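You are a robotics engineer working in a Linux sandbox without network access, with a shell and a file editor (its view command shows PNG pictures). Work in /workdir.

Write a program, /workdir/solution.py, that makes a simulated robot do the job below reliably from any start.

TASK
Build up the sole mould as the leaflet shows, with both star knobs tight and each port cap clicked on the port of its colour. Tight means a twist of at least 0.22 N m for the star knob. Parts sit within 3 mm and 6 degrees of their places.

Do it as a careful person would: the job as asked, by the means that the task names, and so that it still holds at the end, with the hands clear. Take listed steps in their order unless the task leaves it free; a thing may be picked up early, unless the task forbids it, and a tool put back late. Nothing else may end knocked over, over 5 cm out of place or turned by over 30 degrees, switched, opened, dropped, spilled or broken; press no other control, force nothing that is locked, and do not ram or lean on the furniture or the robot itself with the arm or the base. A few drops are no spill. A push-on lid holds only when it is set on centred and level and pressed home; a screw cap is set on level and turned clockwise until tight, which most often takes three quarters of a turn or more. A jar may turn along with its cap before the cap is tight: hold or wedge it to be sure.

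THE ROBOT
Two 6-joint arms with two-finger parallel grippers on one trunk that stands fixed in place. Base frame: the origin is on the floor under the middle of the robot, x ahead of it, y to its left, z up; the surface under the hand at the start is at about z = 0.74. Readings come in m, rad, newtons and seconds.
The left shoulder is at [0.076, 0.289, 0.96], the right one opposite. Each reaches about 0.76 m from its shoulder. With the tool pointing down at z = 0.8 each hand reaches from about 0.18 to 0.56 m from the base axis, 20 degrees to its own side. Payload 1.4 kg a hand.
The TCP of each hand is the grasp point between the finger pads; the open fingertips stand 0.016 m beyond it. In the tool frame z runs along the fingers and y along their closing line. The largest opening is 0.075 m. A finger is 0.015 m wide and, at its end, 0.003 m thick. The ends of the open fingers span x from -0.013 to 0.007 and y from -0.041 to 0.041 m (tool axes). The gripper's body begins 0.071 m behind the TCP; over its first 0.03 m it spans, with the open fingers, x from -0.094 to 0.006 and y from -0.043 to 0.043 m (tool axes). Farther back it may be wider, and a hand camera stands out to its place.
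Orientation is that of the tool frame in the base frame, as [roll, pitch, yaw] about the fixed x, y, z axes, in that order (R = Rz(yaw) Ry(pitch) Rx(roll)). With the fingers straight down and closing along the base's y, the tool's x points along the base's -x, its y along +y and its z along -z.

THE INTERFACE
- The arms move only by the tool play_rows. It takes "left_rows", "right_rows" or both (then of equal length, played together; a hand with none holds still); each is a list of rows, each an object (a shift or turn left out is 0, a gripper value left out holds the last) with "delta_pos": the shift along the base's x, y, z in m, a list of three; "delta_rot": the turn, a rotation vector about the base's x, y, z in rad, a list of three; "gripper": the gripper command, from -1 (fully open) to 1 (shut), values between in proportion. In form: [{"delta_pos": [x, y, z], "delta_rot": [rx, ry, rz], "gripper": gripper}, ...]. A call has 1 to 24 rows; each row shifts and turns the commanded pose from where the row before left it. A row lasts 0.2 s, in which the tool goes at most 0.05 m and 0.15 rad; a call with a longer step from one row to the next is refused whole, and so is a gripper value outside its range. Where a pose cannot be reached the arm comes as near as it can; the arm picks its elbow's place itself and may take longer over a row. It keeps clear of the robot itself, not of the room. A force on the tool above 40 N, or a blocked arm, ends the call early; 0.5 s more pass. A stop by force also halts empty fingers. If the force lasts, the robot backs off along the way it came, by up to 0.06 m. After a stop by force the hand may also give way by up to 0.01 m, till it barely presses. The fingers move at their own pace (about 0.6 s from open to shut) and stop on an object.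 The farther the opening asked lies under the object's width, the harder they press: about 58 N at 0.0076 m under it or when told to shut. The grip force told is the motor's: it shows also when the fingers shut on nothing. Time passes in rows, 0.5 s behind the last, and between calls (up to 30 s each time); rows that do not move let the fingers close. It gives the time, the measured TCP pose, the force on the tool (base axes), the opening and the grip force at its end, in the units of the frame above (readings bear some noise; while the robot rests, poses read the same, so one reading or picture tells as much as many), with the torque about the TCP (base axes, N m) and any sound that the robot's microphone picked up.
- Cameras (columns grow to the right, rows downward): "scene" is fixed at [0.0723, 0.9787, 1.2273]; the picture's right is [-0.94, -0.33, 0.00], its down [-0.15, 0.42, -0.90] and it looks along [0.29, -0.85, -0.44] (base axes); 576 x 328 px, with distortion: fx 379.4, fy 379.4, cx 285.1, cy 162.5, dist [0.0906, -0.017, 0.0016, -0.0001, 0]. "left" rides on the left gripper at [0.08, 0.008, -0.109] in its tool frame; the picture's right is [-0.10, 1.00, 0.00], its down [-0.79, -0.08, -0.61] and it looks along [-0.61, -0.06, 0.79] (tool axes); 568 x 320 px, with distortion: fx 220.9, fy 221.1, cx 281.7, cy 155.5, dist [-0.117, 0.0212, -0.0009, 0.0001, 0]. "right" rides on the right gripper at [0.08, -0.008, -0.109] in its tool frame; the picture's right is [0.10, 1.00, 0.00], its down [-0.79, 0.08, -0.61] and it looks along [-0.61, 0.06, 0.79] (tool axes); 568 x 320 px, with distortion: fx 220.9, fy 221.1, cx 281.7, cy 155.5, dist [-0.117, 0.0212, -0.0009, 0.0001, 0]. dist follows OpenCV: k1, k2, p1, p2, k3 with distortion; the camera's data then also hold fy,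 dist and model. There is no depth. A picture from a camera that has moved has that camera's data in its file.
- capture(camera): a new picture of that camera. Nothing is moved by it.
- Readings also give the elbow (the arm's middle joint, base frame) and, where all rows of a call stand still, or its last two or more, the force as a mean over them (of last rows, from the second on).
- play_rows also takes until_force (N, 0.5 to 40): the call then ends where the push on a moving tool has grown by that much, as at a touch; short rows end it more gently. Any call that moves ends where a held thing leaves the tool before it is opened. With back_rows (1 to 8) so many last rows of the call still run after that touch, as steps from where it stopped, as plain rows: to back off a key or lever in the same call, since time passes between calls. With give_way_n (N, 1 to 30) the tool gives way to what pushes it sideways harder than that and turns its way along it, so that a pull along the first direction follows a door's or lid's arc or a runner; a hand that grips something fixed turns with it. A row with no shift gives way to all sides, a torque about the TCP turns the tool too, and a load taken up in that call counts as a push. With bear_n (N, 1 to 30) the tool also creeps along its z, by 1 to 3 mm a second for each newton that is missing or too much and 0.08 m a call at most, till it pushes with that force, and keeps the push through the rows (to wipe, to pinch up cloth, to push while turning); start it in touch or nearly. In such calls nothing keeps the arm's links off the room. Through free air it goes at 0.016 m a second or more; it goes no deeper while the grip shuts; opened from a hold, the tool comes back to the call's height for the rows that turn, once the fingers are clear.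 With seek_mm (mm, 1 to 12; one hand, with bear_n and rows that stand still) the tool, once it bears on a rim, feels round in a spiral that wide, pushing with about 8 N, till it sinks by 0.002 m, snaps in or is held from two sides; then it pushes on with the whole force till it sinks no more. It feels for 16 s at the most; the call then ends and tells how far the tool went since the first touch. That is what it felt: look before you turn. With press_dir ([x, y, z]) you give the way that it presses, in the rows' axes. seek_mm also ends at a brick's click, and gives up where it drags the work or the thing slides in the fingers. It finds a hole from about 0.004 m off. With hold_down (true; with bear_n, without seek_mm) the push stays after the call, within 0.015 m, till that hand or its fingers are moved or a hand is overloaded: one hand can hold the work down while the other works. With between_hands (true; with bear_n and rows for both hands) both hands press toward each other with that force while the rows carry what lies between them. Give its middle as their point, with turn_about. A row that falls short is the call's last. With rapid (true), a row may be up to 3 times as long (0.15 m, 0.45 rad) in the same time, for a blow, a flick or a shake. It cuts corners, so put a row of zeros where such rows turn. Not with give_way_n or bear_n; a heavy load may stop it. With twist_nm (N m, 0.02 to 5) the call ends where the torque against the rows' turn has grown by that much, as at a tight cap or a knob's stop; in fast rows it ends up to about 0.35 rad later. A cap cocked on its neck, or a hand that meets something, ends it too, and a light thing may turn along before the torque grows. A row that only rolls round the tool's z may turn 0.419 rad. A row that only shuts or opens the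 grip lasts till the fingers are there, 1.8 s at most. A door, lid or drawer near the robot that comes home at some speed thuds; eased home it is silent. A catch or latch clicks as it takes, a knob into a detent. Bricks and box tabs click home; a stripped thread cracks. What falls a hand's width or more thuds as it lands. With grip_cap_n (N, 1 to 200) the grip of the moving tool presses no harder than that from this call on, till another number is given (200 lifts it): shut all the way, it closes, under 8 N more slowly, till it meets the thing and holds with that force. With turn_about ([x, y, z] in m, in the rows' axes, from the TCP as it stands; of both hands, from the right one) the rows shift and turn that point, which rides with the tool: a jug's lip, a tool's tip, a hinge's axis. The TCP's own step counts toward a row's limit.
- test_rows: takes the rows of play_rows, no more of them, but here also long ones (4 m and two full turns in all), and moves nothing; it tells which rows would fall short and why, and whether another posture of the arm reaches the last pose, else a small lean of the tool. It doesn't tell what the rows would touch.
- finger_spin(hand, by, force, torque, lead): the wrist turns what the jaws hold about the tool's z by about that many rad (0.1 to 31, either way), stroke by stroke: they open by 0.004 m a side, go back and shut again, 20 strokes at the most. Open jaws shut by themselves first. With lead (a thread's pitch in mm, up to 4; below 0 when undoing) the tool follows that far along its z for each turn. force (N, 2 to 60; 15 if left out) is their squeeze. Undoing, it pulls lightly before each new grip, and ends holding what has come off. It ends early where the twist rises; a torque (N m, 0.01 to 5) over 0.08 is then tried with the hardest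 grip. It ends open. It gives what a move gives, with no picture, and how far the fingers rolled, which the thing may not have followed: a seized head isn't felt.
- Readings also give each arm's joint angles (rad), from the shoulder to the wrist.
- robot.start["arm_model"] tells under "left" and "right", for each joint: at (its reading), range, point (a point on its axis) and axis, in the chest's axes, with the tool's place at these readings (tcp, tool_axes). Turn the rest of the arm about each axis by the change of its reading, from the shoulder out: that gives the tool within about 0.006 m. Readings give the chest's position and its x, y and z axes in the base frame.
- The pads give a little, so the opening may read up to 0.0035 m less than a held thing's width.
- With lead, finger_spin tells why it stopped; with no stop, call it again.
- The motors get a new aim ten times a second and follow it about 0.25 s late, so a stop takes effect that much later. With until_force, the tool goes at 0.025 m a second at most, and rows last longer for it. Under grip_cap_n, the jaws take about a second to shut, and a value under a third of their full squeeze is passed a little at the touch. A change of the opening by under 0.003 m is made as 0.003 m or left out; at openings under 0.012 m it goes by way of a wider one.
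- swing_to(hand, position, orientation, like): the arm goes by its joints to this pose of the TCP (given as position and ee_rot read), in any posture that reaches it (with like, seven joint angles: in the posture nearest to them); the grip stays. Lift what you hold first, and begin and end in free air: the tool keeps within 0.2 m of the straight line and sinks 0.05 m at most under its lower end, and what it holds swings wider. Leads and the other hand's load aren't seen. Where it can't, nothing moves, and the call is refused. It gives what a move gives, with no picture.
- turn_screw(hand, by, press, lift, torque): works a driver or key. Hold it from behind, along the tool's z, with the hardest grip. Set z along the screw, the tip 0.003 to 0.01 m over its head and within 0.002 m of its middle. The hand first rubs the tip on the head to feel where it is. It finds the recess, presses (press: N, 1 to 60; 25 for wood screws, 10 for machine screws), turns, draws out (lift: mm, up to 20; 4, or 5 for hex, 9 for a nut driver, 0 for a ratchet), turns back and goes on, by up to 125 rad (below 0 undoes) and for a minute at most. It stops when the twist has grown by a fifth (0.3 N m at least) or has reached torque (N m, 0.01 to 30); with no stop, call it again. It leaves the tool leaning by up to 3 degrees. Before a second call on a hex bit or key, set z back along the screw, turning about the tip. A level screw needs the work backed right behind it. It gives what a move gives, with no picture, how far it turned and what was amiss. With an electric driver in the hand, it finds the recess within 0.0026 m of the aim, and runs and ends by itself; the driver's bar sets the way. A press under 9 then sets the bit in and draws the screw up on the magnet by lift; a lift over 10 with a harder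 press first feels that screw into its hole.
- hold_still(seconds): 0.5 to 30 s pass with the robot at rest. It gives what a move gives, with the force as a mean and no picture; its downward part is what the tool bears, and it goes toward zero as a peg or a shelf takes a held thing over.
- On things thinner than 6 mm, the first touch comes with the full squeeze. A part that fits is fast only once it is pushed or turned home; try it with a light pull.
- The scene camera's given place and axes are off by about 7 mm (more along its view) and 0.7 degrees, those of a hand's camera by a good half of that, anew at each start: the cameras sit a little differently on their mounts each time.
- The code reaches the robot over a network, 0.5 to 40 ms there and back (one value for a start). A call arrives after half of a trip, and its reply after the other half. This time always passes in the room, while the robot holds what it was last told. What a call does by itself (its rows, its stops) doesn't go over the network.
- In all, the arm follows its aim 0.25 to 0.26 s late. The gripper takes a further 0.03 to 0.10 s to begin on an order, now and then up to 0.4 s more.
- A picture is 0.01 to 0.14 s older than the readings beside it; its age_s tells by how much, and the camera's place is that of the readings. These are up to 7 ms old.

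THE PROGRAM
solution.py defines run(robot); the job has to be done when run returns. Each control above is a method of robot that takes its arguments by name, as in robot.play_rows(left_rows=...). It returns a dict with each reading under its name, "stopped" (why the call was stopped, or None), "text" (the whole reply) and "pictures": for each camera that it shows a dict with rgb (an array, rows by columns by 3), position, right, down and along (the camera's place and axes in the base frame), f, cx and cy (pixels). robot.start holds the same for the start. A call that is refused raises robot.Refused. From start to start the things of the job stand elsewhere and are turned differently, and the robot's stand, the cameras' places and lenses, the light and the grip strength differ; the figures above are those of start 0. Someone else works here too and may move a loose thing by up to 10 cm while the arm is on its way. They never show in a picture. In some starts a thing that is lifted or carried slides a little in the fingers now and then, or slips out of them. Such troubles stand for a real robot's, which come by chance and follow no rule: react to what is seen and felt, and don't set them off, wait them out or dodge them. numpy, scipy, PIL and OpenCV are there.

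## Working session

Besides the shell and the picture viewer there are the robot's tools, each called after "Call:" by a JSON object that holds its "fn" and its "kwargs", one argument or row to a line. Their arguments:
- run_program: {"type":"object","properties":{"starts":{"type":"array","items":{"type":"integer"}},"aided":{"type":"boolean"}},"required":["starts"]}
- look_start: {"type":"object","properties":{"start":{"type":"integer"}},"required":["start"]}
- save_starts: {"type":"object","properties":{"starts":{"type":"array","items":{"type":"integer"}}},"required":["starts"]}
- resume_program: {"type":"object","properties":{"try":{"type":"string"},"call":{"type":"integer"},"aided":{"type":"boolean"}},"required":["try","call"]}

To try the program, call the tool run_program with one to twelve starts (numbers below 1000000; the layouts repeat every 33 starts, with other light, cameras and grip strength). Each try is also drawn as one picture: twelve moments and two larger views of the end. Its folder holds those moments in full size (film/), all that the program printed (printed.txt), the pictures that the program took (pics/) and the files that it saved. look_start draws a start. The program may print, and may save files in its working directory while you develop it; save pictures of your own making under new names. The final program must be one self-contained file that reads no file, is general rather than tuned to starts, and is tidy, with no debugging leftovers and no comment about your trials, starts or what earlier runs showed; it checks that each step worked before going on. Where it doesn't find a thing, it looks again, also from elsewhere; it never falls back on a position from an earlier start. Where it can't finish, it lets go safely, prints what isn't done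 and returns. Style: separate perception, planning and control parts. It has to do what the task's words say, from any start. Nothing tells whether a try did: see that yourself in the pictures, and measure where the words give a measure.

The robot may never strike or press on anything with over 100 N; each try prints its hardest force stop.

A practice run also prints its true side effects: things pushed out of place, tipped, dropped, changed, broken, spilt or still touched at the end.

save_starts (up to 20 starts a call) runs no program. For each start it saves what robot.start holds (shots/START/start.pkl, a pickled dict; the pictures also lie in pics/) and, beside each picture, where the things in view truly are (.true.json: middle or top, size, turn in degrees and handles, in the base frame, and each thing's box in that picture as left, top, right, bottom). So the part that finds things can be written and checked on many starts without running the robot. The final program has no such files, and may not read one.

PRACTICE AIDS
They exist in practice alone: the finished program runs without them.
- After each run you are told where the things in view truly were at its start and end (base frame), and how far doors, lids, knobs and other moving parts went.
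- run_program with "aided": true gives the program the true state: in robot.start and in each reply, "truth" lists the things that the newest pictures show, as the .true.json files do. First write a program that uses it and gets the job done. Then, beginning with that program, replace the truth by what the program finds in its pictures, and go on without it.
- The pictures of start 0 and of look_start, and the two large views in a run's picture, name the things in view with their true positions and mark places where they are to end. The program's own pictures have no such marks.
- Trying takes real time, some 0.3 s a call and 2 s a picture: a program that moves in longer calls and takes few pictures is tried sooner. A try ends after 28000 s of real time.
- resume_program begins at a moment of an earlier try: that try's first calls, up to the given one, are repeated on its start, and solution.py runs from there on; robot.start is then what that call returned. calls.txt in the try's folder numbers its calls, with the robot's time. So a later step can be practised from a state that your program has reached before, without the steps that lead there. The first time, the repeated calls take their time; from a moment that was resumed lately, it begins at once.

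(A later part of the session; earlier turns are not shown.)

```bash
cd /workdir && sed -n 1,330p src/e_scene.py
```

```text
# Ranges of log(red / green), log(blue / green) and log(green), all relative to the table's colour.
PAINTS = {
    'metal': [(-.04, .08), (-.04, .08), (-1., .8)],
    'steel': [(-.04, .2), (-.27, .08), (-1.1, .5)],
    'brass': [(.07, .4), (-1.6, -.42), (-1.7, .5)],
    'slate': [(-.11, -.01), (.05, .17), (-1.3, -.4)],
    'black': [(-.06, .09), (-.06, .09), (-3, -.7)],
    'red': [(.65, 2.5), (-.5, .4), (-3, 0)],
    'blue': [(-2, -.35), (.33, 1.5), (-2, .2)],
    'wood': [(.12, .45), (-.42, -.12), (-1.5, .2)],
    'table': [(-.04, .04), (-.04, .04), (-.3, .3)],
    'paper': [(.02, .09), (-.12, -.025), (-.5, .4)],
}


def likeness(colours, paint):
    """How well colours, taken relative to the table's, match a paint: from 0 to 1."""
    red, green, blue = np.moveaxis(np.log(colours + .02), -1, 0)
    return np.exp(-.5 * sum(((value - np.clip(value, low, high)) / min((high - low) / 4, .1)) ** 2
                            for value, (low, high) in zip((red - green, blue - green, green), PAINTS[paint])))


def slots(colours):
    """How much a top view shows thin dark lines on a lighter ground: from 0 to 1."""
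    grey = colours[..., 1]
    ground = cv2.morphologyEx(grey, cv2.MORPH_CLOSE, np.ones((3, 3)))
    return np.clip(6 * (1 - grey / (ground + .02)) - .4, 0, 1)


def end_evidence(view, kind, T, blockers):
    """How clearly a picture shows the spotted and the plain end of a round part where pose T has them: 1 at best."""
    spotted, plain, radius = kind.ends
    evidence = 0
    for z, other, sign in ((spotted, plain, 1), (plain, spotted, -1)):
        points = apply(T, np.c_[np.vstack([circle(0, 0, 1.2, 4), circle(0, 0, radius, 12)]), np.full(16, z)] * MM)
        away = view.camera[:3, 3] - points[0]
        sharpness = np.sign(z - other) * (T[:3, 2] @ away) / norm(away) ** 2 * radius * MM * view.focal[0]
        if sharpness > 2 and view.shows(points, blockers).mean() > .85:
            colours = np.log(view.sample(view.rgb, view.project(points)[None])[0] + 12.)
            unlike = norm(colours[:4].mean(0) - np.median(colours[4:], 0))
            evidence += sign * np.clip(unlike / .3 - 1, -1, 1) * min(1, (sharpness - 2) / 2.5)
    return evidence


def rod_evidence(view, T, blockers):
    """How clearly a picture shows a smooth stripe where pose T has a lying pin, and none beyond its ends: 1 at best."""
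    axis = apply(T, np.outer(np.arange(-18, 77, 1.25), (0, 0, MM)))
    across = unit(np.cross(T[:3, 2], view.camera[:3, 3] - axis))[:, None] * np.arange(-6.25, 6.3, 1.25)[:, None] * MM
    grey = np.log(view.sample(view.rgb, view.project(axis[:, None] + across)).mean(2) + 12)
    lengthwise, crosswise = ((slope ** 2).mean(1).reshape(-1, 4).mean(1) for slope in np.gradient(grey))
    stripe = np.clip((crosswise - 3 * lengthwise) / (crosswise + lengthwise + .002), 0, 1)
    shown = view.shows(axis[2::4], blockers)
    inner = stripe[4:-4][shown[4:-4]]
    if len(inner) > 5:
        yield max(0, inner.mean() - max((stripe * shown)[:3].mean(), (stripe * shown)[-3:].mean()))


def barrel_is_broken(view, T):
    """Whether a picture shows a sharp step along the barrel of a pin in pose T; a true barrel is smooth."""
    eye = apply(inv(T), view.camera[:3, 3])
    margin = 6 + 5 * min(3, abs(eye[2] - 29 * MM) / norm(eye[:2]))
    axis = apply(T, np.outer(np.arange(margin, 58 - margin, .5), (0, 0, MM)))
    across = unit(np.cross(T[:3, 2], view.camera[:3, 3] - axis))[:, None] * np.linspace(-1.5, 1.5, 5)[:, None] * MM
    colours = np.log(view.sample(view.rgb, view.project(axis[:, None] + across)).mean(1) + 12)
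    shown = view.shows(axis, view.blockers)
    return (norm(colours[4:] - colours[:-4]) * shown[4:] * shown[:-4]).max() > .4


def grid_points(x0, x1, y0, y1, step, z=0.):
    return np.dstack(np.meshgrid(np.arange(x0, x1 + step / 2, step), np.arange(y0, y1 + step / 2, step), z)).reshape(-1, 3)


def outline_template(kind, yaw):
    """Points and weights that match the edge field and the paint of a part lying flat in a top view."""
    T = kind.resting(0, 0, 0, yaw, 0)
    points, tangents = kind.shape.outline(apply(inv(T), (0, 0, 1)))
    edges = np.c_[-doubled((tangents @ T[:3, :3].T)[:, :2]), np.zeros(len(points))] / len(points)
    return apply(T, np.vstack([points, kind.body])), np.vstack([edges, [(0, 0, .2 / len(kind.body))] * len(kind.body)])


def doubt_about(T, point, mm, degrees):
    """A doubt given in the base's axes about a point of a body, as the covariance of the body's twist."""
    A = adjoint(inv(T) @ shift(*apply(T, point)))
    return A @ spread(np.array(mm), np.array(degrees)) @ A.T


class Relief:
    """The height of some bodies above each place of the table."""
    CORNER, STEP, CELLS = np.array([-.2, -.8]), 2 * MM, (900, 600)

    def __init__(self, bodies):
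        self.height = np.full(self.CELLS, TABLE, np.float32)
        for shape, T in bodies:
            for corners in shape.corners:
                points = apply(T, corners)
                cells = np.clip((points[:, :2] - self.CORNER) / self.STEP, 0, np.array(self.CELLS[::-1]) - 1)
                low, high = cells.min(0).astype(int), cells.max(0).astype(int) + 2
                patch = self.height[low[1]:high[1], low[0]:high[0]]
                layer = np.zeros_like(patch)
                cv2.fillConvexPoly(layer, cv2.convexHull(np.int32((cells - low) * 16)), float(points[:, 2].max()), shift=4)
                np.maximum(patch, layer, out=patch)

    def widened(self, margin):
        n = 2 * round(abs(margin) / self.STEP) + 1
        wider = copy.copy(self)
        wider.height = (cv2.dilate if margin > 0 else cv2.erode)(self.height, cv2.getStructuringElement(cv2.MORPH_ELLIPSE, (n, n)))
        return wider

    def at(self, points):
        x, y = (np.clip((points[..., k] - self.CORNER[k]) / self.STEP + .5, 0, self.CELLS[1 - k] - 1).astype(np.int32)
                for k in (0, 1))
        return self.height[y, x]

    def clearance(self, poses, points):
        """For each pose, the least height of some points of that frame above the relief."""
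        points = np.float32(np.c_[points, np.ones(len(points))])
        least = [np.zeros(0)]
        for k in range(0, len(poses), 400):
            placed = (np.float32(poses[k:k + 400, :3]) @ points.T).transpose(0, 2, 1)
            least.append((placed[..., 2] - self.at(placed)).min(1))
        return np.concatenate(least)

    def bears(self, kind, T, margin):
        """Whether a part in that pose lies on the relief, neither in it nor above it, if its place may be off by a margin."""
        corners = apply(T, kind.corners)
        heights = self.at(corners + np.c_[circle(0, 0, margin, 8), np.zeros(8)][:, None])
        gap = corners[:, 2] - heights
        return gap.min() < kind.props[0] + 3 * MM and gap.max(0).min() > (-9 if kind.radius > .02 else -3) * MM

    def levels(self, points):
        """The heights under some points, the most frequent first, without the rare ones."""
        heights, counts = np.unique(self.at(points), return_counts=True)
        return [float(heights[k]) for k in np.argsort(-counts)[:3] if counts[k] > .04 * len(points)]


class Part:
    """One part of the mould. Its pose is None while it is not known; once seated it follows the base."""

    def __init__(self, kind):
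        self.name, self.kind = kind, KINDS[kind]
        self.pose = self.spot = self.seat = self.hand = self.grasp = None
        self.down = None        # the way of its weight in the tool frame when it was last seen held

    @property
    def loose(self):
        return self.pose is not None and self.seat is None and not self.hand

    @property
    def missing(self):
        return self.pose is None and self.seat is None and not self.hand

    def lay(self, T):
        self.pose, self.spot = T, apply(T, self.kind.middle)


class Probe:
    """Scores many places of a part at once against one picture, by its edges and its paint."""

    def __init__(self, view, kind, point, surroundings):
        self.view, self.kind, self.blockers = view, kind, view.blockers + surroundings
        reach = np.array(list(itertools.product((-1, 1), repeat=3))) * (kind.radius + .015)
        image, self.corner = view.crop(view.project(point + reach), 2)
        self.paint = np.float32(likeness(image / view.white, kind.paint))

    def scores(self, T, shifts):
        edges = Edges(self.view, self.kind.shape, T, self.blockers)
        body = apply(T, self.kind.body[::1 + len(self.kind.body) // 14])
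        body = body[self.view.shows(body, self.blockers)]
        if not len(body):
            return np.zeros(len(shifts))
        paint = View.sample(self.paint, self.view.project(body + shifts[:, None]) - self.corner).mean(1)
        return (edges.agreement(np.c_[shifts @ T[:3, :3], 0 * shifts], 1.2) - .2 * len(edges.points)) * paint


SLIDE = np.r_[np.full(3, 6 * MM), np.array([2, 8, 2]) * DEG]       # how far a part may slide in the fingers
Find = namedtuple('Find', 'score pose share paint contrast ends')


class Scene:
    """What is known of the table, and how that is read from the hand cameras' pictures."""
    REGION = (.14, .78, -.46, .8)

    def __init__(self, calibration, kinds):
        self.calibration, self.parts = calibration, [Part(kind) for kind in kinds]
        self.leaflet, self.table, self.whites = None, None, {}
        self.hints = {}     # by kind of part: places and yaws at which a closer look may find a missing one
        self.mishaps = []   # tool poses at which the present step has gone wrong
        self.voids = []     # places at which the fingers have closed on nothing

    @property
    def base(self):
        return self.calibration.mark('base')

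    def pose_of(self, part):
        return part.pose if part.seat is None else self.base @ part.seat

    def fixtures(self, but=None):
        marks = [(LANDMARKS[name], self.calibration.mark(name)) for name in self.calibration.marks]
        return marks + [(p.kind.shape, self.pose_of(p)) for p in self.parts if p.seat is not None and p is not but]

    def bodies(self, but=None):
        return self.fixtures(but) + [(p.kind.shape, p.pose) for p in self.parts if p.loose and p is not but]

    def relief(self, but=None):
        return Relief(self.bodies(but) + [(PLATFORM, np.eye(4))] + [(LEAFLET, self.leaflet)] * (self.leaflet is not None))

    def surroundings(self, point, radius, but=None):
        """The solids near a point that may hide something there."""
        pieces = []
        for shape, T in self.bodies(but):
            pieces += [planes @ inv(T) + (0, 0, 0, .3 * MM) for corners, planes in zip(shape.corners, shape.solids.pieces)
                       if (planes @ np.r_[apply(inv(T), point), 1]).max() < radius + .05]
        return Solids(pieces)

    def locate(self, views):
        for view in views:
            self.calibration.locate(view)
            view.white = self.whites.get(view.hand)

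    # ---- the landmarks, and the calibration that they give -----------------------------

    def calibrate(self, views):
        self.locate(views)
        for hand in HANDS:
            self.sight_fingers([v for v in views if v.hand == hand])
        self.calibration.solve(2, robust=False)
        self.locate(views)
        self.find_base(views)
        self.whites = {hand: self.table_colour([v for v in views if v.hand == hand]) for hand in HANDS}
        self.locate(views)
        self.find_boards(views)
        for _ in range(3):
            del self.calibration.sightings[len(HANDS):]
            for view, name in itertools.product(views, LANDMARKS):
                fit = fit_pose([view], LANDMARKS[name], self.calibration.mark(name), spread(2, .5), reaches=(5, 3, 2, 1.5))
                if fit.hits > max(20, .4 * fit.edges):
                    self.calibration.add(view, name, fit)
            self.calibration.solve(3)
            self.locate(views)
        self.calibration.carry_on(0)
        self.find_leaflet(views)
        self.find_table(views)

    def sight_fingers(self, views):
        """The fingers stay put in a hand's pictures, while all else changes."""
        view = copy.copy(views[0])
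        view.rgb = np.sort([v.rgb for v in views], 0)[int(.8 * len(views))]
        shape, doubt = gripper_shape(view.width), self.calibration.doubt_of(view, 'fingers')
        T = search_pose([view], shape, view.tool, doubt, own_gripper=False)
        self.calibration.add(view, 'fingers', fit_pose([view], shape, T, doubt, own_gripper=False))

    @staticmethod
    def table_colour(views):
        colours = []
        for view in views:
            colour, quality = view.look_at(grid_points(.25, .65, -.35, .6, .01, TABLE)[None])
            colour = colour[quality > 0]
            if len(colour):
                colours.append(np.median(colour[colour[:, 1] >= np.percentile(colour[:, 1], 70)], 0))
        return np.median(colours, 0)

    @staticmethod
    def base_fits(view):
        """Good fits of the base that start from a red and a blue spot at the ports' distance."""
        red, green, blue = np.moveaxis(view.rgb.astype(float), 2, 0)
        spots = []
        for mask in ((red > 1.9 * green) & (red > 1.6 * blue) & (red > 60), (blue > 2 * red) & (blue > 1.4 * green) & (blue > 60)):
            _, _, stats, middles = cv2.connectedComponentsWithStats(mask.astype(np.uint8))
            spots.append([m for m, area in zip(middles[1:], stats[1:, 4]) if 15 <= area <= 1500])
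        for pair in itertools.product(*spots):
            a, b = view.on_plane(pair, TABLE + BASE_HEIGHT * MM)
            if abs(norm(b - a) / norm(np.subtract(*PORTS.values()) * MM) - 1) < .15:
                T = flat(*(a + b) / 2, np.arctan2(*(b - a)[1::-1])) @ shift(y=-PORTS['red'][1] * MM)
                T = search_pose([view], LANDMARKS['base'], T, spread(np.array([4, 4, 12]), np.array([3, 3, 1.5])))
                fit = fit_pose([view], LANDMARKS['base'], T, spread(20, 5), reaches=(6, 4, 3, 2, 1.5))
                if fit.hits > max(80, .75 * fit.edges):
                    yield fit

    def find_base(self, views):
        calibration, shape = self.calibration, LANDMARKS['base']
        fits = {view: fit for view in views for fit in self.base_fits(view)}
        if not fits:
            raise Trouble('the mould base is not in sight')
        best = max(fits.values(), key=lambda fit: fit.hits).pose
        calibration.marks['base'] = flat(*best[:2, 3], TABLE + BASE_HEIGHT * MM, yaw_of(best))
        for view, fit in fits.items():
            calibration.add(view, 'base', fit)
        calibration.solve(3, robust=False)
        calibration.solve(2)
        shown = {view: len(Edges(view, shape, self.base, view.blockers).points) for view in views if view not in fits}
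        for view in sorted((v for v in shown if shown[v] >= 40), key=shown.get, reverse=True):
            calibration.locate(view)
            doubt = calibration.doubt_of(view, 'base')
            T = search_pose([view], shape, self.base, doubt) if np.trace(doubt[:3, :3]) > (2 * MM) ** 2 else self.base
            fit = fit_pose([view], shape, T, 4 * doubt + spread(1, .3), reaches=(5, 3, 2, 1.5))
            if fit.hits > max(30, .6 * fit.edges):
                calibration.add(view, 'base', fit)
                calibration.solve(1)
        calibration.solve(3)

    def find_boards(self, views):
        top = TopView(views, self.REGION, TABLE + BOARD_HEIGHT * MM, 4 * MM)
        channels = top.mean(lambda c: likeness(c, 'wood')[..., None] * (c[..., :1] > (0, .75)), 2)
        for name, has_rack in (('parts board', True), ('plates board', False)):
            x, y, _ = LANDMARKS[name].corners[0].max(0)
            points = grid_points(-x - .014, x + .014, -y - .014, y + .014, top.step)
            inside = (abs(points[:, :2]) < (x, y)).all(1)
            weights = np.c_[np.where(inside, 1, -2), 4 * has_rack * inside * (abs(points[:, 0] - RACK_SPRUE[0] * MM) < .015)]
            score, yaw = top.match(channels, lambda a: (apply(turn(2, a), points), weights),
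                                   np.arange(-90, 270 if has_rack else 90, 2) * DEG)
            T = top.peaks(score, yaw, 1, .1)[0][1]
            doubt = doubt_about(T, (0, 0, 0), (8, 8, .01), (.01, .01, 2))
            T = search_pose(views, LANDMARKS[name], T, doubt, blurs=(3, 2))
            T = fit_pose(views, LANDMARKS[name], T, doubt, reaches=(5, 4, 3, 2)).pose
            self.calibration.marks[name] = flat(*T[:2, 3], top.corner[2], yaw_of(T))
            channels[(abs(apply(inv(T), top.points)[..., :2]) < (x + .02, y + .02)).all(-1)] = 0

    def find_leaflet(self, views):
        top = TopView(views, (.4, .85, *self.REGION[2:]), TABLE, 4 * MM)
        points = grid_points(-.03, .03, -.24, .24, top.step)
        weights = np.where((points[:, :1] > 0) & (abs(points[:, 1:2]) < .21), 1., -1.)
        score, yaw = top.match(top.mean(lambda c: likeness(c, 'paper')), lambda a: (apply(turn(2, a), points), weights),
                               np.arange(-40, 41) * DEG)
        score, T = top.peaks(score, yaw, 1, .1)[0]
        self.leaflet = T if score > .15 * (weights > 0).sum() else None

    def follow(self, view, held=Solids([])):
        """Keeps the calibration up to date with a new picture. Gives the base's pose as that picture shows it."""
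```

```bash
cd /workdir && sed -n 330,600p src/e_scene.py; cat devrun.py; cat y12.py y6.py y11.py
```

```text
        """Keeps the calibration up to date with a new picture. Gives the base's pose as that picture shows it."""
        self.locate([view])
        calibration, seen = self.calibration, None
        calibration.carry_on(.004)
        hiding = sum((p.kind.shape.solids.placed(self.pose_of(p), 1.5 * MM) for p in self.parts
                      if not p.hand and self.pose_of(p) is not None), held)
        for name, shape in LANDMARKS.items():
            T, doubt = calibration.mark(name), calibration.doubt_of(view, name)
            fit = fit_pose([view], shape, T, 4 * doubt, hiding, (5, 3, 2, 1.5))
            if fit.hits > max(20, .45 * fit.edges):
                calibration.add(view, name, fit)
                seen = inv(view.camera) @ fit.pose if name == 'base' else seen
        calibration.solve()
        self.locate([view])
        return None if seen is None else view.camera @ seen

    # ---- the loose parts -----------------------------------------------------------------

    def best_views(self, views, kind, point, surroundings, count=5):
        """A few near views that show a place, from as different sides as there are."""
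        probes = point + np.vstack([np.eye(3), -np.eye(3)[:2]]) * .7 * kind.radius * (1, 1, .3)
        worth = {v: v.shows(probes, v.blockers + surroundings).mean() ** 2 / norm(v.camera[:3, 3] - point) ** 2 for v in views}
        chosen = []
        while len(chosen) < count and worth and max(worth.values()) > 0:
            chosen.append(max(worth, key=worth.get))
            del worth[chosen[-1]]
            for view in worth:
                worth[view] *= min(1, .5 + norm(unit(view.camera[:3, 3] - point) - unit(chosen[-1].camera[:3, 3] - point)))
        return chosen

    @staticmethod
    def judge(views, kind, fit, surroundings):
        """Rates a fit by its edges, by the colour within them and by how that colour ends at them."""
        points, inner, steps = apply(fit.pose, kind.body), [[0]], [[0]]
        for view in views:
            def like(pixels):
                return likeness(view.colours(pixels), kind.paint)

            edges = Edges(view, kind.shape, fit.pose, view.blockers + surroundings)
            inner.append(like(view.project(points[view.shows(points, view.blockers + surroundings)])))
            steps.append(abs(like(edges.pixels + 2 * edges.normals) - like(edges.pixels - 2 * edges.normals)))
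        paint, contrast = np.concatenate(inner).mean(), np.concatenate(steps).mean()
        ends = sum(end_evidence(view, kind, fit.pose, view.blockers + surroundings) for view in views) if kind.ends else 0
        hits = fit.hits
        if kind.paint == 'steel' and abs(fit.pose[2, 2]) < .5:
            rods = [rod for view in views for rod in rod_evidence(view, fit.pose, view.blockers + surroundings)]
            hits = .35 * hits + .75 * fit.edges * np.mean(rods or [0])
        return Find((hits - .4 * fit.edges + 10 * ends) * paint, fit.pose, hits / max(fit.edges, 6 + 8 * len(views)), paint, contrast, ends)

    def settle_fit(self, views, kind, T, surroundings, ground):
        """Fits a part that rests near pose T. On uneven ground it may lean."""
        corners = apply(T, kind.corners)
        level = np.ptp(ground.widened(4 * MM).at(corners)) < MM and abs(corners[:, 2].min() - ground.at(corners[0])) < 2 * MM
        finds = [fit_pose(views, kind.shape, T, doubt_about(T, kind.middle, (3, 3, .4), (.4, .4, 8)), surroundings)]
        if not level:
            lean = min(12., .012 / kind.radius / DEG / 2)
            doubt = doubt_about(T, kind.middle, (2.5, 2.5, 3), (lean, lean, min(5., lean)))
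            T = search_pose(views, kind.shape, T, doubt, surroundings, (2.5, 1.5, 1))
            finds.append(fit_pose(views, kind.shape, T, doubt, surroundings, (3, 2, 1.5)))
        flat_find, *leaning = (self.judge(views, kind, fit, surroundings) for fit in finds)
        return leaning[0] if leaning and leaning[0].score > 1.1 * flat_find.score + 2 else flat_find

    def examine(self, views, part, spot, yaw, ground):
        """The best account of a part lying within a centimetre or so of a spot."""
        kind = part.kind
        levels = ground.levels(spot * (1, 1, 0) + grid_points(-1, 1, -1, 1, .25) * min(kind.radius, .04))
        point = np.r_[spot[:2], levels[0] + kind.middle[2]]
        surroundings = self.surroundings(point, kind.radius, part)
        views = self.best_views(views, kind, point, surroundings)
        probes = [Probe(view, kind, point, surroundings) for view in views[:3]]
        shifts, step, guesses = grid_points(-12, 12, -12, 12, 1.5) * MM, min(18 * DEG, 4 * MM / kind.radius), []
        shifts = shifts[norm(shifts) < 13.5 * MM]
        for level, prop, pitch in itertools.product(levels if views else [], kind.props, kind.rests):
            for a in kind.yaws(pitch, step) if yaw is None else yaw + np.add.outer((0, np.pi), (-step, 0, step)).ravel():
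                T = kind.resting(*spot[:2], level + prop, a, pitch)
                score = sum(probe.scores(T, shifts) for probe in probes)
                T = shift(*shifts[score.argmax()]) @ T
                if ground.bears(kind, T, 6 * MM):
                    guesses.append((score.max(), pitch, T))
        guesses.sort(key=lambda guess: -guess[0])
        guesses = guesses[:2] + [g for g in guesses[2:] if kind.symmetry == 1 or g[1] not in (guesses[0][1], guesses[1][1])][:1]
        finds = [self.settle_fit(views, kind, T, surroundings, ground) for score, _, T in guesses if score > .6 * guesses[0][0] > 0]
        if kind.ends:
            over = shift(*kind.middle) @ turn(1, np.pi) @ shift(*-kind.middle)
            finds += [self.settle_fit(views, kind, find.pose @ over, surroundings, ground) for find in finds[:1]]
        return max(finds, key=lambda find: find.score, default=None)

    @staticmethod
    def spots(top, kind, free):
        """Places, with yaws where they tell, at which a top view looks like a part of this kind."""
        like = top.mean(lambda colours: likeness(colours, kind.paint))[..., 0]
        if kind.slotted or kind.paint not in ('metal', 'steel'):
            marks = top.mean(slots)[..., 0] * like * free if kind.slotted else like * free
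            size = .3 * kind.radius / top.step
            response = cv2.GaussianBlur(marks, (0, 0), size) - cv2.GaussianBlur(marks, (0, 0), 4 * size)
            peaks = top.peaks(response * free, 0 * response, 4 if kind.slotted else 6, .02)
            yield from ((T[:3, 3], None) for score, T in peaks if score > max(.07, .25 * peaks[0][0]))
        if kind.paint in ('metal', 'steel', 'slate'):
            if kind.paint == 'steel':
                channels = top.mean(lambda colours: np.log(colours[..., 1] + .05))
                stripe = grid_points(-.024, .024, -.004, .004, top.step)
                weights = np.cos(stripe[:, 1:2] / .004 * np.pi)
                weights -= weights.mean()
                template, pitch = lambda yaw: (apply(turn(2, yaw), stripe), 6 * weights / len(stripe)), np.pi / 2
            else:
                channels = np.dstack([top.field * top.free[..., None], like])
                template, pitch = functools.partial(outline_template, kind), 0
            score, yaw = top.match(channels, template, kind.yaws(pitch, 2 * top.step / kind.radius))
            yield from ((T[:3, 3], yaw_of(T) if kind.symmetry else None)
                        for score, T in top.peaks(score * free, yaw, 5 if kind.paint == 'steel' else 3, .02) if score > .35)

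    def top_views(self, views, region, ground):
        """A fine top view for the small parts and a coarse one for the large, without what is known there."""
        broad = ground.widened(-18 * MM).widened(18 * MM)
        tops = [TopView(views, region, TABLE + z * MM, step * MM, broad) for z, step in ((17, 2), (29, 3.5))]
        for top in tops:
            top.free = top.seen & self.on_table(top.points, 0)
            on_base = apply(inv(self.base), top.points)[..., :2] / MM
            top.mould = (abs(on_base) < (141, 81)).all(-1)
            for port in PORTS.values():
                top.free &= norm(on_base - port) > 16
            steps = cv2.morphologyEx(ground.at(top.points), cv2.MORPH_GRADIENT, np.ones((7, 7))) > MM
            top.field = top.mean(lambda colours: edge_field(170 * colours, 1.2), 2)
            top.field *= (np.where(steps, .4, 1) * self.on_table(top.points, .012))[..., None]
        return tops

    def on_table(self, points, margin):
        inside = (points[..., :2] @ self.table[:, :2].T + self.table[:, 2]).max(-1) < -margin
        if self.leaflet is not None:
            x, y, _ = np.moveaxis(apply(inv(self.leaflet), points), -1, 0)
            inside &= (x < -margin) | (abs(y) > .225 + margin)
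        return inside

    def find_table(self, views):
        top = TopView(views, self.REGION, TABLE, 5 * MM)
        bare = top.mean(lambda colours: likeness(colours, 'table'))[..., 0] > .5
        bare = cv2.morphologyEx(np.uint8(bare), cv2.MORPH_OPEN, np.ones((5, 5))) > 0
        marks = [apply(T, shape.corners[0]) for shape, T in self.fixtures()]
        self.table = hull(np.vstack([top.points[bare]] + marks)[:, :2])

    def rack_places(self, name):
        places = {'pin': [(*p, 0) for p in RACK_PINS], 'sprue': [(*RACK_SPRUE, RACK_HEIGHT - 8)]}.get(name, [])
        return [self.calibration.mark('parts board') @ shift(*np.array(p) * MM) for p in places]

    def confirm(self, views, part, T, doubt):
        """Fits a part where it is expected."""
        point = apply(T, part.kind.middle)
        surroundings = self.surroundings(point, part.kind.radius, part)
        views = self.best_views(views, part.kind, point, surroundings)
        return self.judge(views, part.kind, fit_pose(views, part.kind.shape, T, doubt, surroundings), surroundings)

    @staticmethod
    def slides(part, view):
        """The twists about the point of contact by which a held part may be seen to have slid: along its weight, or any way if it is heavy."""
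        kind, grasp = part.kind, part.grasp
        ray = unit(grasp.touch - (inv(view.tool) @ view.camera)[:3, 3])
        moves = [unit(way * (1, 0, 1)) * length * MM for way in (-view.tool[2, :3], part.down) for length in np.arange(-5, 25.1, 1.25)]
        moves = [move for move in moves if norm(np.cross(move, ray)) > max(1.5 * MM, .3 * norm(move))]
        moves += list(np.roll(grid_points(-7.5, 10, -10, 10, 1.25), -1, 1) * MM) if kind.mass else []
        pads = np.roll(grid_points(0, 15, -5, 5, 5), -1, 1) * MM
        moves = [move for move in moves if kind.shape.solids.distance(apply(grasp.tool, pads - move)).min() < MM]
        turns = list(itertools.product((0,), (-2, 0, 2), (-2, 0, 2) if kind.symmetry == 1 else (0,)))
        return np.array([np.r_[move, np.array(angles) * DEG] for move in moves + [np.zeros(3)] for angles in turns])

    def in_hand(self, views, part, doubt):
        """Fits a part between the fingers, once as it was held and once as it may have slid. Poses are in the tool frame.

        The doubt is about the point of contact. The second find is None unless it is clearly the better one.
        """
        kind, contact, slides = part.kind, part.grasp.held @ part.grasp.contact, self.slides(part, views[0])
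        A, back, views = adjoint(part.grasp.contact), inv(part.grasp.contact), [view.from_tool() for view in views]

        def broken(T):
            return part.name == 'pin' and all(barrel_is_broken(view, T) for view in views)

        steady = self.judge(views, kind, fit_pose(views, kind.shape, part.grasp.held, A @ doubt @ A.T), Solids([]))
        guesses, refuted = [], broken(steady.pose)
        for pitch in np.arange(-18, 19, 6) * DEG if kind.symmetry == 1 else (0,):
            T = contact @ turn(1, pitch) @ back
            edges = [Edges(view, kind.shape, T, view.blockers) for view in views]
            twists = np.c_[slides[:, :3] @ turn(1, pitch)[:3, :3], slides[:, 3:]] @ A.T
            score = sum(e.agreement(twists, 1.5) for e in edges) / np.sqrt(sum(len(e.points) for e in edges) + 20)
            score -= (((slides + (0, 0, 0, 0, pitch, 0)) / SLIDE) ** 2).sum(1) / 10 * (not refuted)
            guesses += [(score[k], T @ from_twist(twists[k])) for k in np.argsort(-score)[:40]]
        T = next((T for _, T in sorted(guesses, key=lambda guess: -guess[0]) if not broken(T)), None)
        if T is None:
            return steady, None
        slid = self.judge(views, kind, fit_pose(views, kind.shape, T, A @ spread(np.array([.8, .4, .8]), 1.5) @ A.T, reaches=(3, 2, 1.5)), Solids([]))
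        better = slid.share > max(steady.share + (.08 if kind.mass else .2), .55) and slid.paint > .8 * steady.paint
        return steady, slid if better or refuted and slid.share > .4 else None

    def on_seat(self, views, part, seat, up_to):
        """Fits a part that stands on its seat or above it; a large one may be cocked. Gives the find and its height over the seat."""
        kind, seat = part.kind, (self.base if len(views) > 1 or views[0].base is None else views[0].base) @ seat
        surroundings = self.surroundings(seat[:3, 3], kind.radius, part)
        guesses = [shift(z=z) @ seat for z in np.arange(0, up_to, 2.5 * MM)]
        for z in np.arange(4 * MM, up_to, 10 * MM) if kind.symmetry == 1 else ():
            doubt = doubt_about(seat, kind.middle, (.7, .7, 3), np.array([1, 1, .1]) * .3 / kind.radius)
            guesses.append(search_pose(views, kind.shape, shift(z=z) @ seat, doubt, surroundings, (3, 2, 1.5)))
        finds = [self.judge(views, kind, fit_pose(views, kind.shape, T, spread(np.array([.4, .4, 1]), .5), surroundings, (2, 1.5)), surroundings)
                 for T in guesses]
        find = max(finds, key=lambda find: find.share - .1 * (find is not finds[0]))
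        return find, (apply(find.pose, kind.middle) - apply(seat, kind.middle))[2]

    def gone(self, views):
        """The loose parts whose places these pictures show bare."""
        for part in self.parts:
            if part.loose:
                points, likes = apply(part.pose, part.kind.body), []
                for view in views:
                    if norm(view.camera[:3, 3] - points[0]) < .3 and view.shows(points, view.blockers).all():
                        if view.shows(points, self.surroundings(points.mean(0), .05, part)).mean() > .7:
                            likes.append(likeness(view.colours(view.project(points)), part.kind.paint).mean())
                if likes and max(likes) < .1:
                    yield part

    def taken(self, kind, T, but=None):
        """Whether something else is known to be there, or nothing at all."""
        points = apply(T, kind.body)
        if sum(norm(void - apply(T, kind.middle)) < kind.radius for void in self.voids) > 1:
            return True
        others = [(p.kind, self.pose_of(p)) for p in self.parts if p is not but and not p.hand and self.pose_of(p) is not None]
        return any((other.shape.solids.placed(U).distance(points) < 0).mean() > .25
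                   or (kind.shape.solids.placed(T).distance(apply(U, other.body)) < 0).mean() > .25 for other, U in others)

    def search(self, views, region=REGION, wanted=None):
        """Looks in some pictures for all parts whose place is not known, for the large ones first."""
        ground = Relief(self.fixtures())
        tops = self.top_views(views, region, ground)
        self.debug = []
        for name, kind in sorted(KINDS.items(), key=lambda item: -np.ptp(item[1].corners[:, :2])):
            missing = sorted((p for p in self.parts if p.name == name and p.missing), key=lambda p: p is wanted)
            if not missing:
                continue
            part, top, tried = missing[-1], tops[int(kind.radius > .05)], []
            self.cover(tops)
            self.assign(missing, [self.confirm(views, part, T, doubt_about(T, (0, 0, 0), (1.5, 1.5, .4), (1.5, 1.5, 1)))
                                  for T in self.rack_places(name)])
            for area in (~top.mould, top.mould):
                for spot, yaw in self.spots(top, kind, top.free & area) if missing or part is wanted else []:
                    good = [f for _, f in tried if f and kind.accepts(f, .1) and not self.taken(kind, f.pose)]
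                    if yaw is not None and len(good) >= len(missing):
                        break
                    if not any(norm((apply(f.pose, kind.middle) - spot)[:2]) < .012 for f in good):
                        tried.append((spot, self.examine(views, part, spot, yaw, ground)))
                self.assign(missing, [find for _, find in tried])
            tried.sort(key=lambda t: -t[1].share * t[1].paint if t[1] else -.15)
            self.hints[name] = [(apply(f.pose, kind.middle), yaw_of(f.pose)) if f and f.paint > .3 else (spot, None) for spot, f in tried
                                if (missing or f and kind.accepts(f, -.1)) and not (f and self.taken(kind, f.pose))][:5]

    def cover(self, tops):
        """Takes the places of the known parts out of the search."""
        for part, top in itertools.product(self.parts, tops):
            if part.loose:
                middle = apply(part.pose, part.kind.middle)
                near = top.free & (norm(top.points - middle) < part.kind.radius + .02)
                top.free[near] = part.kind.shape.solids.placed(part.pose).distance(top.points[near] * (1, 1, 0) + middle * (0, 0, 1)) > 2 * MM

    def assign(self, missing, finds):
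        """Gives the best finds to the missing parts of a kind, and takes those off the list."""
        self.debug += [(missing[0].name, f) for f in finds if f and missing]
        for find in sorted(filter(None, finds), key=lambda find: -find.share * min(find.paint, .7) * (1 + find.contrast)):
            if missing and missing[0].kind.accepts(find) and not self.taken(missing[0].kind, find.pose):
                missing.pop().lay(find.pose)
"""Dev harness: logs calls and kept views."""
import sys,pickle,time,traceback,os,glob,re
os.environ['OMP_NUM_THREADS']=os.environ['OPENBLAS_NUM_THREADS']='1'
from sol import *
cv2.setNumThreads(1); Find.__new__.__defaults__=(0,); Grasp.__new__.__defaults__=(.075,)
np.set_printoptions(precision=1,suppress=True,linewidth=200)
TN={'heel':'heel insert','waist':'waist insert','toe':'toe insert','vent':'vent plug','pin':'guide pin','outer ring':'outer side ring','inner ring':'inner side ring','plate':'core plate','sprue':'sprue bush','collar':'clamp collar','knob':'star knob','red cap':'red port cap','blue cap':'blue port cap'}
class Spy:
    def __init__(s,r): s.r=r; s.start=r.start; s.Refused=r.Refused; s.f=open('texts.txt','w'); s.n=0; s.truth=None; s.last=None
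    def __getattr__(s,name):
        def f(**k):
            out=getattr(s.r,name)(**k); s.n+=1; s.truth=out.get('truth',s.truth)
            if name!='capture':
                s.last=out; h=k.get('hand') or ('left' if 'left_rows' in k else 'right')
                t=out['text']; t=' '.join(l for l in t.split('\n') if not l.startswith(('left_','right_','chest','clock','left joints allow','right joints allow')))
                s.f.write(f"{s.n} {name} {[(a,len(b) if a.endswith('rows') else b) for a,b in k.items()]} {out.get('stopped')} F{out.get(h+'_wrist_force')} M{out.get(h+'_moment')} w{out.get(h+'_grip_width')} | {t[:400]}\n"); s.f.flush()
            return out
        return f
class DevJob(Job):
    def __init__(s,robot,resume=None):
        s.spy=Spy(robot); s.spy.note=s.note; s.out=open('log.txt','w'); s.k=open('kept.pkl','wb')
        if resume is None: Job.__init__(s,s.spy); return
        run,n=resume; d=pickle.load(open(glob.glob(f'/workdir/runs/{run}*')[0]+f'/snap{n}.pkl','rb'))
        s.__dict__.update(d); s.spy.n=n; s.arms={h:Arm(s.spy,h,s.scene.calibration) for h in HANDS}
        for p in s.scene.parts: p.kind=KINDS[p.name]; p.grasp=None
        s.scene.mishaps=[]; s.scene.voids=[]
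        s.to_do=STEPS[sum(p.seat is not None for p in s.scene.parts):]; s.survey=lambda:None
    def note(s,*w): print(f'[{s.spy.n}]',*w,file=s.out,flush=True)
    def keep(s,*t): pickle.dump((s.spy.n,*t),s.k); s.k.flush()
    def snap(s,name=None):
        if name: pickle.dump(s.scene,open(name+'.pkl','wb'))
        else: pickle.dump({k:v for k,v in s.__dict__.items() if k not in('spy','out','k','arms','survey')},open(f'snap{s.spy.n}.pkl','wb')); s.note('snap')
    def check_grasp(s,part,*a):
        g0=part.grasp; r=Job.check_grasp(s,part,*a); tr=s.spy.truth
        if tr:
            tr=tr['things'] if isinstance(tr,dict) else tr; T=s.held_pose(part); m=apply(T,part.kind.middle)
            c=[t for t in tr if t['name']==TN[part.name] and norm(t['centre']-m)<.04]; b=[t for t in tr if t['name']=='mould base']
            if b: s.spy.true_base=flat(*b[0]['centre'][:2],.762,b[0]['yaw']*DEG)
            B=s.spy.__dict__.get('true_base')
            if c and B is not None:
                t=min(c,key=lambda t:norm(t['centre']-m)); x=apply(s.scene.base@inv(B),t['centre'])
                s.note('      true-est (tool axes)',s.arms[part.hand].tool[:3,:3].T@(x-m)*1e3,'tilt',t['tilt'],'est',round(lean_of(T)/DEG,1))
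                s.keep('truth',part.name,[],dict(g0=tuple(g0),doubt=a,centre=x,t=t,dyaw=yaw_of(s.scene.base@inv(B))))
        return r
    def install(s,step):
        s.snap(); s.note('STEP',[k for k,x in enumerate(STEPS) if x is step][0],step.kind,'t',s.spy.last and s.spy.last['clock'])
        p=Job.install(s,step); s.truly(step.kind); return p
    def truly(s,name):
        if not s.spy.truth: return
        s.spy.capture(camera='scene'); tr=s.spy.truth
        tr=tr['things'] if isinstance(tr,dict) else tr
        b=[t for t in tr if t['name']=='mould base']
        if not b: return
        B=flat(*b[0]['centre'][:2],.762,b[0]['yaw']*DEG)
        for t in tr:
            x=apply(inv(B),t['centre'])*1e3
            if t['name']==TN[name] and abs(x[0])<140 and abs(x[1])<80: s.note('  TRUE',name,x,'z',(np.array(t['foot_top_z'])-.762)*1e3,'tilt',t['tilt'],'yaw',t['yaw']-b[0]['yaw'])
def guarded(job,f):
    try: f()
    except Exception: job.note(traceback.format_exc()[-700:]); print('EXC')
    job.snap('scene')
def full(robot,resume=None,steps=None):
    job=DevJob(robot,resume); t=time.time()
    if steps: job.to_do=job.to_do[:steps]
    for stage in (job.build,job.stand_clear):
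        try: stage()
        except Exception as e: job.note(traceback.format_exc()[-900:]); print('STOP',repr(e)[:100])
    job.note('END',[s.kind for s in job.to_do],'real',round(time.time()-t),'cpu',round(time.process_time()),'MB',__import__('resource').getrusage(0).ru_maxrss//1024); print('left',len(job.to_do)); job.snap('scene')
from kv import *
import sol
run=sys.argv[1]; name=sys.argv[2]; K=kept(run); V=K[0][3]
sc=pickle.load(open(sorted(glob.glob(f'runs/{run}/snap*.pkl'),key=lambda f:int(f.split('snap')[1][:-4]))[0],'rb'))['scene']
sc.locate(V); X=np.array(eval(sys.argv[3])); ims=[]
for p in sc.parts: p.kind=KINDS[p.name]
W=sc.best_views(V,KINDS[name],X,Solids([]))
for v in W: 
    ims.append(zoom(v,X,.03,240)); c=np.log(v.colours(v.project(X+np.array([[0,0,.003],[.003,0,.003],[.015,0,-.007]])))+.02); print((np.c_[c[:,0]-c[:,1],c[:,2]-c[:,1],c[:,1]]*100).round().tolist())
top=sc.top_views(V,(X[0]-.24,X[0]+.24,X[1]-.24,X[1]+.24),Relief(sc.fixtures()))[0]
ims.append(top.mean(lambda c:c,3)[::-1]*170)
for lo in (-1.2,-1.7):
    PAINTS['brass'][2]=(lo,.5); ims.append(top.mean(lambda c:likeness(c,KINDS[name].paint))[::-1].repeat(3,2)*255)
save(grid(ims,4))
from kv import *
run=sys.argv[1]; sc=scene(run)
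for p in sc.parts: p.kind=KINDS[p.name]
for n,tag,name,V,T in kept(run):
    if tag in('near','overview') and n>=int(sys.argv[2]):
        sc2=copy.deepcopy(sc); w=[p for p in sc2.parts if p.name==name and p.missing][0]; sc2.locate(V); t=time.time()
        if T is not None: x,y,_=T[:3,3]; r=.15; reg=(x-r,x+r,y-r,y+r)
        else: reg=Scene.REGION
        sc2.search(V,reg,w); B=inv(sc2.base)
        print(n,tag,w.loose,round(time.time()-t,1),[(apply(B@f.pose,w.kind.middle)*1e3,f'{f.share:.2f} {f.paint:.2f}') for k,f in sc2.debug if k==name and f.share*f.paint>.3],[apply(B,h[0])*1e3 for h in sc2.hints[name]])
        if n==int(sys.argv[2]):
            tops=sc2.top_views(V,reg,Relief(sc2.fixtures())); top=tops[0]
            im=top.mean(lambda c:c,3)*170; like=top.mean(lambda c:likeness(c,w.kind.paint))*255
            save(cv2.resize(grid([im[::-1],like[::-1].repeat(3,2),(norm(top.field)[::-1,:,None]*255).repeat(3,2)],3),None,fx=3,fy=3))
from rt import *
sc=scene('031_start29')
for p in sc.parts: p.kind=KINDS[p.name]
p=[p for p in sc.parts if p.name=='waist'][0]
r=Route(Planner(sc,p),p,STEPS[1]); c,h,T,g=r.pick(); print(c,h,(T@g.tool)[:3,3],yaw_of(T@g.tool)/DEG)
pl=Planner(sc); q=sc.calibration.angles(h,shift(z=HOVER)@T@g.tool,0); print(q/DEG)
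L=sc.calibration.linkages[h]
for z in np.arange(0,.16,.02): print(z,pl.room(h,[L.raised(q,z)],gripper_skin(.07)),L.raised(q,z)/DEG)
K=kept('031_start29'); v=[k for k in K if k[1]=='inspect'][-1][3][-1]; print(v.hand,v.reading/DEG,v.tool[:3,3])
for z in np.arange(0,.16,.02): print(z,pl.room(v.hand,[sc.calibration.linkages[v.hand].raised(v.reading,z)],gripper_skin(.075)))
```

```bash
cd /workdir && cat lg.sh kv.py; tail -32 runs/031_start6/log.txt | cut -c1-200; tail -22 runs/031_start6/texts.txt | cut -c1-330
```

```text
#!/bin/bash
# lg.sh run step [lines] : log of one step
awk -v s="$2" '/ STEP /{on=($3==s)} on' /workdir/runs/$1/log.txt | grep -v "snap$" | sed 's/  */ /g' | cut -c1-${4:-130} | head -${3:-70}
from dev import *
import sys
def kept(run):
    f=open(glob.glob(f'/workdir/runs/{run}*')[0]+'/kept.pkl','rb'); out=[]
    while True:
        try: out.append(pickle.load(f))
        except EOFError: return out
def scene(run): return pickle.load(open(glob.glob(f'/workdir/runs/{run}*')[0]+'/scene.pkl','rb'))
if __name__=='__main__':
    K=kept(sys.argv[1])
    if len(sys.argv)==2: print([(k[0],k[1],k[2]) for k in K])
    else:
        ims=[]; full='f' in sys.argv; bare='b' in sys.argv
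        for n,tag,name,V,T in K:
            if str(n) in sys.argv[2:]:
                kind=KINDS[name]
                for v in V:
                    items=[] if bare else [(kind.shape,T)]
                    if full: ims.append(overlay(v,items,1))
                    else: ims.append(zoom(v,apply(T,kind.middle),max(.022,kind.radius*1.4),300,items))
                    cv2.putText(ims[-1],f'{n} {tag}',(2,28),0,.45,(255,255,0),1)
        save(grid(ims,2 if full else 4))
[713]   on seat 2 0.90 paint 0.97 ends 0.0 height 0.1
[714]   TRUE plate [ 0. -0. 38.] z [17. 60.] tilt 0 yaw 0.0
[714] snap
[714] STEP 11 sprue t 896.1
[722]   inspect sprue ['0.88', '0.88'] paint 0.99 ends 0.0 lean 90 [ 1.  -0.2  0. ]
[722] sprue right tight False cost 7.2 tilt 45 touch [0. 0. 8.]
[726]   before 0.88 paint 0.96 [ 0.5  0.4 -0.2  0.  -0.   0.3]
[731]   at grasp [-0.2 -1.3 -0.1 -0.1  0.  -0.1]
[732]   width 0.0224 0.024
[733] the part has slipped out
[734] n.py", line 66, in full
    try: stage()
         ~~~~~^^
  File "/workdir/sol.py", line 2532, in build
    parts = [self.install(step) for step in steps]
             ~~~~~~~~~~~~^^^^^^
  File "/workdir/devrun.py", line 47, in install
    p=Job.install(s,step); s.truly(step.kind); return p
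  File "/workdir/sol.py", line 2478, in install
    self.lose(part)
    ~~~~~~~~~^^^^^^
  File "/workdir/sol.py", line 2329, in lose
    arm.lift(20 * MM)
    ~~~~~~~~^^^^^^^^^
  File "/workdir/sol.py", line 1906, in lift
    self.follow([self.linkage.raised(self.posture, height)], .3)
    ~~~~~~~~~~~^^^^^^^^^^^^^^^^^^^^^^^^^^^^^^^^^^^^^^^^^^^^^^^^^
  File "/workdir/sol.py", line 1899, in follow
    raise Blocked(f'the {self.hand} arm was stopped: {stopped}')
sol.Blocked: the right arm was stopped: stopped in row 1 (right hand): the held thing left the tool; the commanded pose is now the measured one

[736] END ['sprue', 'collar', 'collar', 'knob', 'knob', 'red cap', 'blue cap'] real 1245 cpu 74 MB 212
709 play_rows [('left_rows', 1)] None F[0.0, -0.2, -1.0] M[-0.03, -0.02, -0.01] w0.0749 | 
711 play_rows [('left_rows', 9)] None F[-6.8, 3.3, -2.2] M[-0.09, -0.04, -0.09] w0.0749 | 
712 play_rows [('left_rows', 1)] None F[-1.0, 1.8, -0.2] M[0.01, 0.0, -0.02] w0.0749 | 
715 play_rows [('left_rows', 11)] None F[3.2, 2.2, 0.9] M[0.07, 0.0, 0.04] w0.0749 | 
716 play_rows [('right_rows', 9)] None F[-9.1, -1.8, 0.8] M[0.07, -0.04, -0.06] w0.0749 | 
717 play_rows [('right_rows', 1)] None F[-0.2, 0.1, -0.3] M[-0.02, 0.03, -0.01] w0.0749 | 
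718 play_rows [('right_rows', 1)] None F[-0.9, -0.1, 0.0] M[-0.05, 0.01, -0.04] w0.0749 | 
720 play_rows [('right_rows', 14)] None F[4.8, 1.1, -0.5] M[0.03, 0.04, 0.02] w0.0749 | 
721 play_rows [('right_rows', 1)] None F[1.6, 0.1, -0.8] M[0.05, 0.01, 0.01] w0.0749 | 
723 play_rows [('right_rows', 22)] None F[-3.2, -1.2, 1.2] M[-0.07, 0.07, 0.01] w0.042 | 
724 play_rows [('right_rows', 1)] None F[-0.1, 0.2, 0.0] M[-0.03, 0.02, 0.02] w0.042 | 
725 play_rows [('right_rows', 1)] None F[-1.2, -0.1, 0.2] M[-0.01, 0.01, 0.01] w0.042 | 
727 play_rows [('right_rows', 3)] None F[-2.4, -0.8, 1.0] M[-0.01, 0.03, -0.02] w0.042 | 
728 play_rows [('right_rows', 2)] None F[2.7, -0.4, -1.4] M[-0.01, 0.1, 0.02] w0.042 | 
729 play_rows [('right_rows', 1)] None F[-5.9, -1.4, 1.2] M[0.01, -0.11, 0.0] w0.042 | 
730 play_rows [('right_rows', 1)] None F[-1.3, 0.0, 0.9] M[0.01, 0.0, -0.01] w0.042 | 
731 play_rows [('right_rows', 1)] None F[3.9, 0.6, -1.3] M[0.04, -0.01, 0.01] w0.042 | 
732 play_rows [('right_rows', 1), ('grip_cap_n', 60)] None F[-1.5, 0.4, 0.9] M[0.01, -0.03, -0.01] w0.0224 | 
733 play_rows [('right_rows', 5)] None F[-0.3, 1.1, -1.1] M[-0.02, -0.01, 0.01] w0.0136 | 
734 play_rows [('right_rows', 2)] stopped in row 1 (right hand): the held thing left the tool; the commanded pose is now the measured one F[-0.3, -0.1, -2.7] M[-0.02, -0.03, 0.01] w0.0 | stopped in row 1 (right hand): the held thing left the tool; the commanded pose is now the measured one
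735 play_rows [('right_rows', 1)] None F[0.3, -0.2, -0.5] M[-0.02, 0.03, -0.01] w0.0101 | 
736 play_rows [('right_rows', 10)] None F[-5.0, 1.5, -2.0] M[-0.03, -0.05, 0.06] w0.0101 | 
```

```bash
cd /workdir && grep -n "force" runs/031_start20/texts.txt | grep -v "None F" | cut -c1-420; grep -v "^\[[0-9]*\]  \|snap" runs/031_start20/log.txt | cut -c1-150
```

```text
908:1112 play_rows [('left_rows', 2)] stopped in row 2 (left hand): the force on the tool passed its limit at 43 N (the readings are from after the stop); the commanded pose is now the measured one F[0.2, -0.2, -2.1] M[-0.1, -0.08, -0.01] w0.0328 | stops so far: 1, the hardest at 43 N stopped in row 2 (left hand): the force on the tool passed its limit at 43 N (the readings are from after the stop); the commanded pos
909:1113 play_rows [('left_rows', 24)] stopped in row 5 (left hand): the force on the tool passed its limit at 40 N (the readings are from after the stop); the commanded pose is now the measured one F[-0.6, 0.4, -2.1] M[0.14, -0.02, -0.02] w0.0328 | stops so far: 2, the hardest at 43 N stopped in row 5 (left hand): the force on the tool passed its limit at 40 N (the readings are from after the stop); the commanded po
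910:1114 play_rows [('left_rows', 24)] stopped in row 4 (left hand): the force on the tool passed its limit at 42 N (the readings are from after the stop); the commanded pose is now the measured one F[-1.5, 0.6, -1.7] M[-0.07, -0.01, 0.0] w0.0332 | stops so far: 3, the hardest at 43 N stopped in row 4 (left hand): the force on the tool passed its limit at 42 N (the readings are from after the stop); the commanded pos
[98] STEP 0 heel t 77.5
[106] heel left tight False cost 2.0 tilt 25 touch [ 0.  0. 13.]
[146] STEP 1 waist t 159.9
[154] waist right tight False cost 4.4 tilt 0 touch [ 0.  0. 11.]
[182] waist left tight False cost 0.8 tilt 7 touch [ 0.  0. 13.]
[219] STEP 2 toe t 242.4
[226] toe right tight False cost 4.6 tilt 0 touch [ 0.  0. 11.]
[256] toe left tight False cost 1.0 tilt 8 touch [ 0.  0. 13.]
[295] STEP 3 vent t 330.5
[304] vent left tight False cost 1.2 tilt 0 touch [ 0.  0. 13.]
[344] STEP 4 pin t 389.3
[353] pin left tight False cost 6.3 tilt 45 touch [0. 0. 8.]
[364] the fingers missed the pin
[375] pin left tight False cost 7.7 tilt 53 touch [0. 0. 3.]
[417] STEP 5 pin t 483.2
[426] pin right tight False cost 9.2 tilt 53 touch [ 0.  0. 11.]
[465] STEP 6 pin t 548.0
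[475] pin right tight False cost 3.9 tilt 38 touch [0. 0. 3.]
[516] STEP 7 pin t 611.1
[526] pin right tight False cost 2.6 tilt 30 touch [0. 0. 3.]
[567] STEP 8 outer ring t 670.4
[575] outer ring left tight False cost 0.6 tilt 0 touch [ 0.  0. 11.]
[627] STEP 9 inner ring t 753.1
[635] inner ring left tight False cost 1.3 tilt 15 touch [ 0.  0. 13.]
[683] STEP 10 plate t 839.5
[692] plate left tight False cost 1.4 tilt 22 touch [0. 0. 3.]
[732] STEP 11 sprue t 906.5
[741] sprue right tight False cost 3.8 tilt 0 touch [0. 0. 8.]
[771] sprue left tight False cost 0.5 tilt 0 touch [ 0.  0. 11.]
[811] STEP 12 collar t 1000.0
[820] collar left tight False cost 5.6 tilt 30 touch [ 3.  0. 13.]
[859] STEP 13 collar t 1057.0
[866] collar left tight False cost 1.7 tilt 15 touch [ 0.  0. 13.]
[877] the fingers missed the collar
[884] collar right tight False cost 2.3 tilt 15 touch [ 0.  0. 13.]
[924] STEP 14 knob t 1138.5
[932] knob left tight False cost 2.7 tilt 30 touch [0. 0. 3.]
[978] STEP 15 knob t 1205.2
[987] knob right tight False cost 2.2 tilt 22 touch [0. 0. 3.]
[1098] knob left tight False cost 0.0 tilt 2 touch [0. 0. 3.]
[1112] the left arm was stopped: stopped in row 2 (left hand): the force on the tool passed its limit at 43 N (the readings are from after the stop); 
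[1113] the left arm was stopped: stopped in row 5 (left hand): the force on the tool passed its limit at 40 N (the readings are from after the stop); 
[1114] the left arm was stopped: stopped in row 4 (left hand): the force on the tool passed its limit at 42 N (the readings are from after the stop); 
[1124] knob left tight False cost 0.0 tilt 1 touch [0. 0. 3.]
[1411] knob 0 True 0.5
[1440] knob 1 True 0.8
[1453] knob 0 True 0.5
[1466] knob 1 True 0.7
[1466] STEP 16 red cap t 1907.7
[1478] red cap right tight False cost 8.9 tilt 37 touch [ 0.  0. 13.]
[1506] red cap left tight False cost 2.1 tilt 22 touch [0. 0. 3.]
[1554] STEP 17 blue cap t 2023.0
[1566] blue cap right tight False cost 10.8 tilt 30 touch [ 0.  0. 13.]
[1609] blue cap right tight False cost 6.3 tilt 52 touch [ 0.  0. 13.]
[1659] END [] real 3318 cpu 119 MB 197
```

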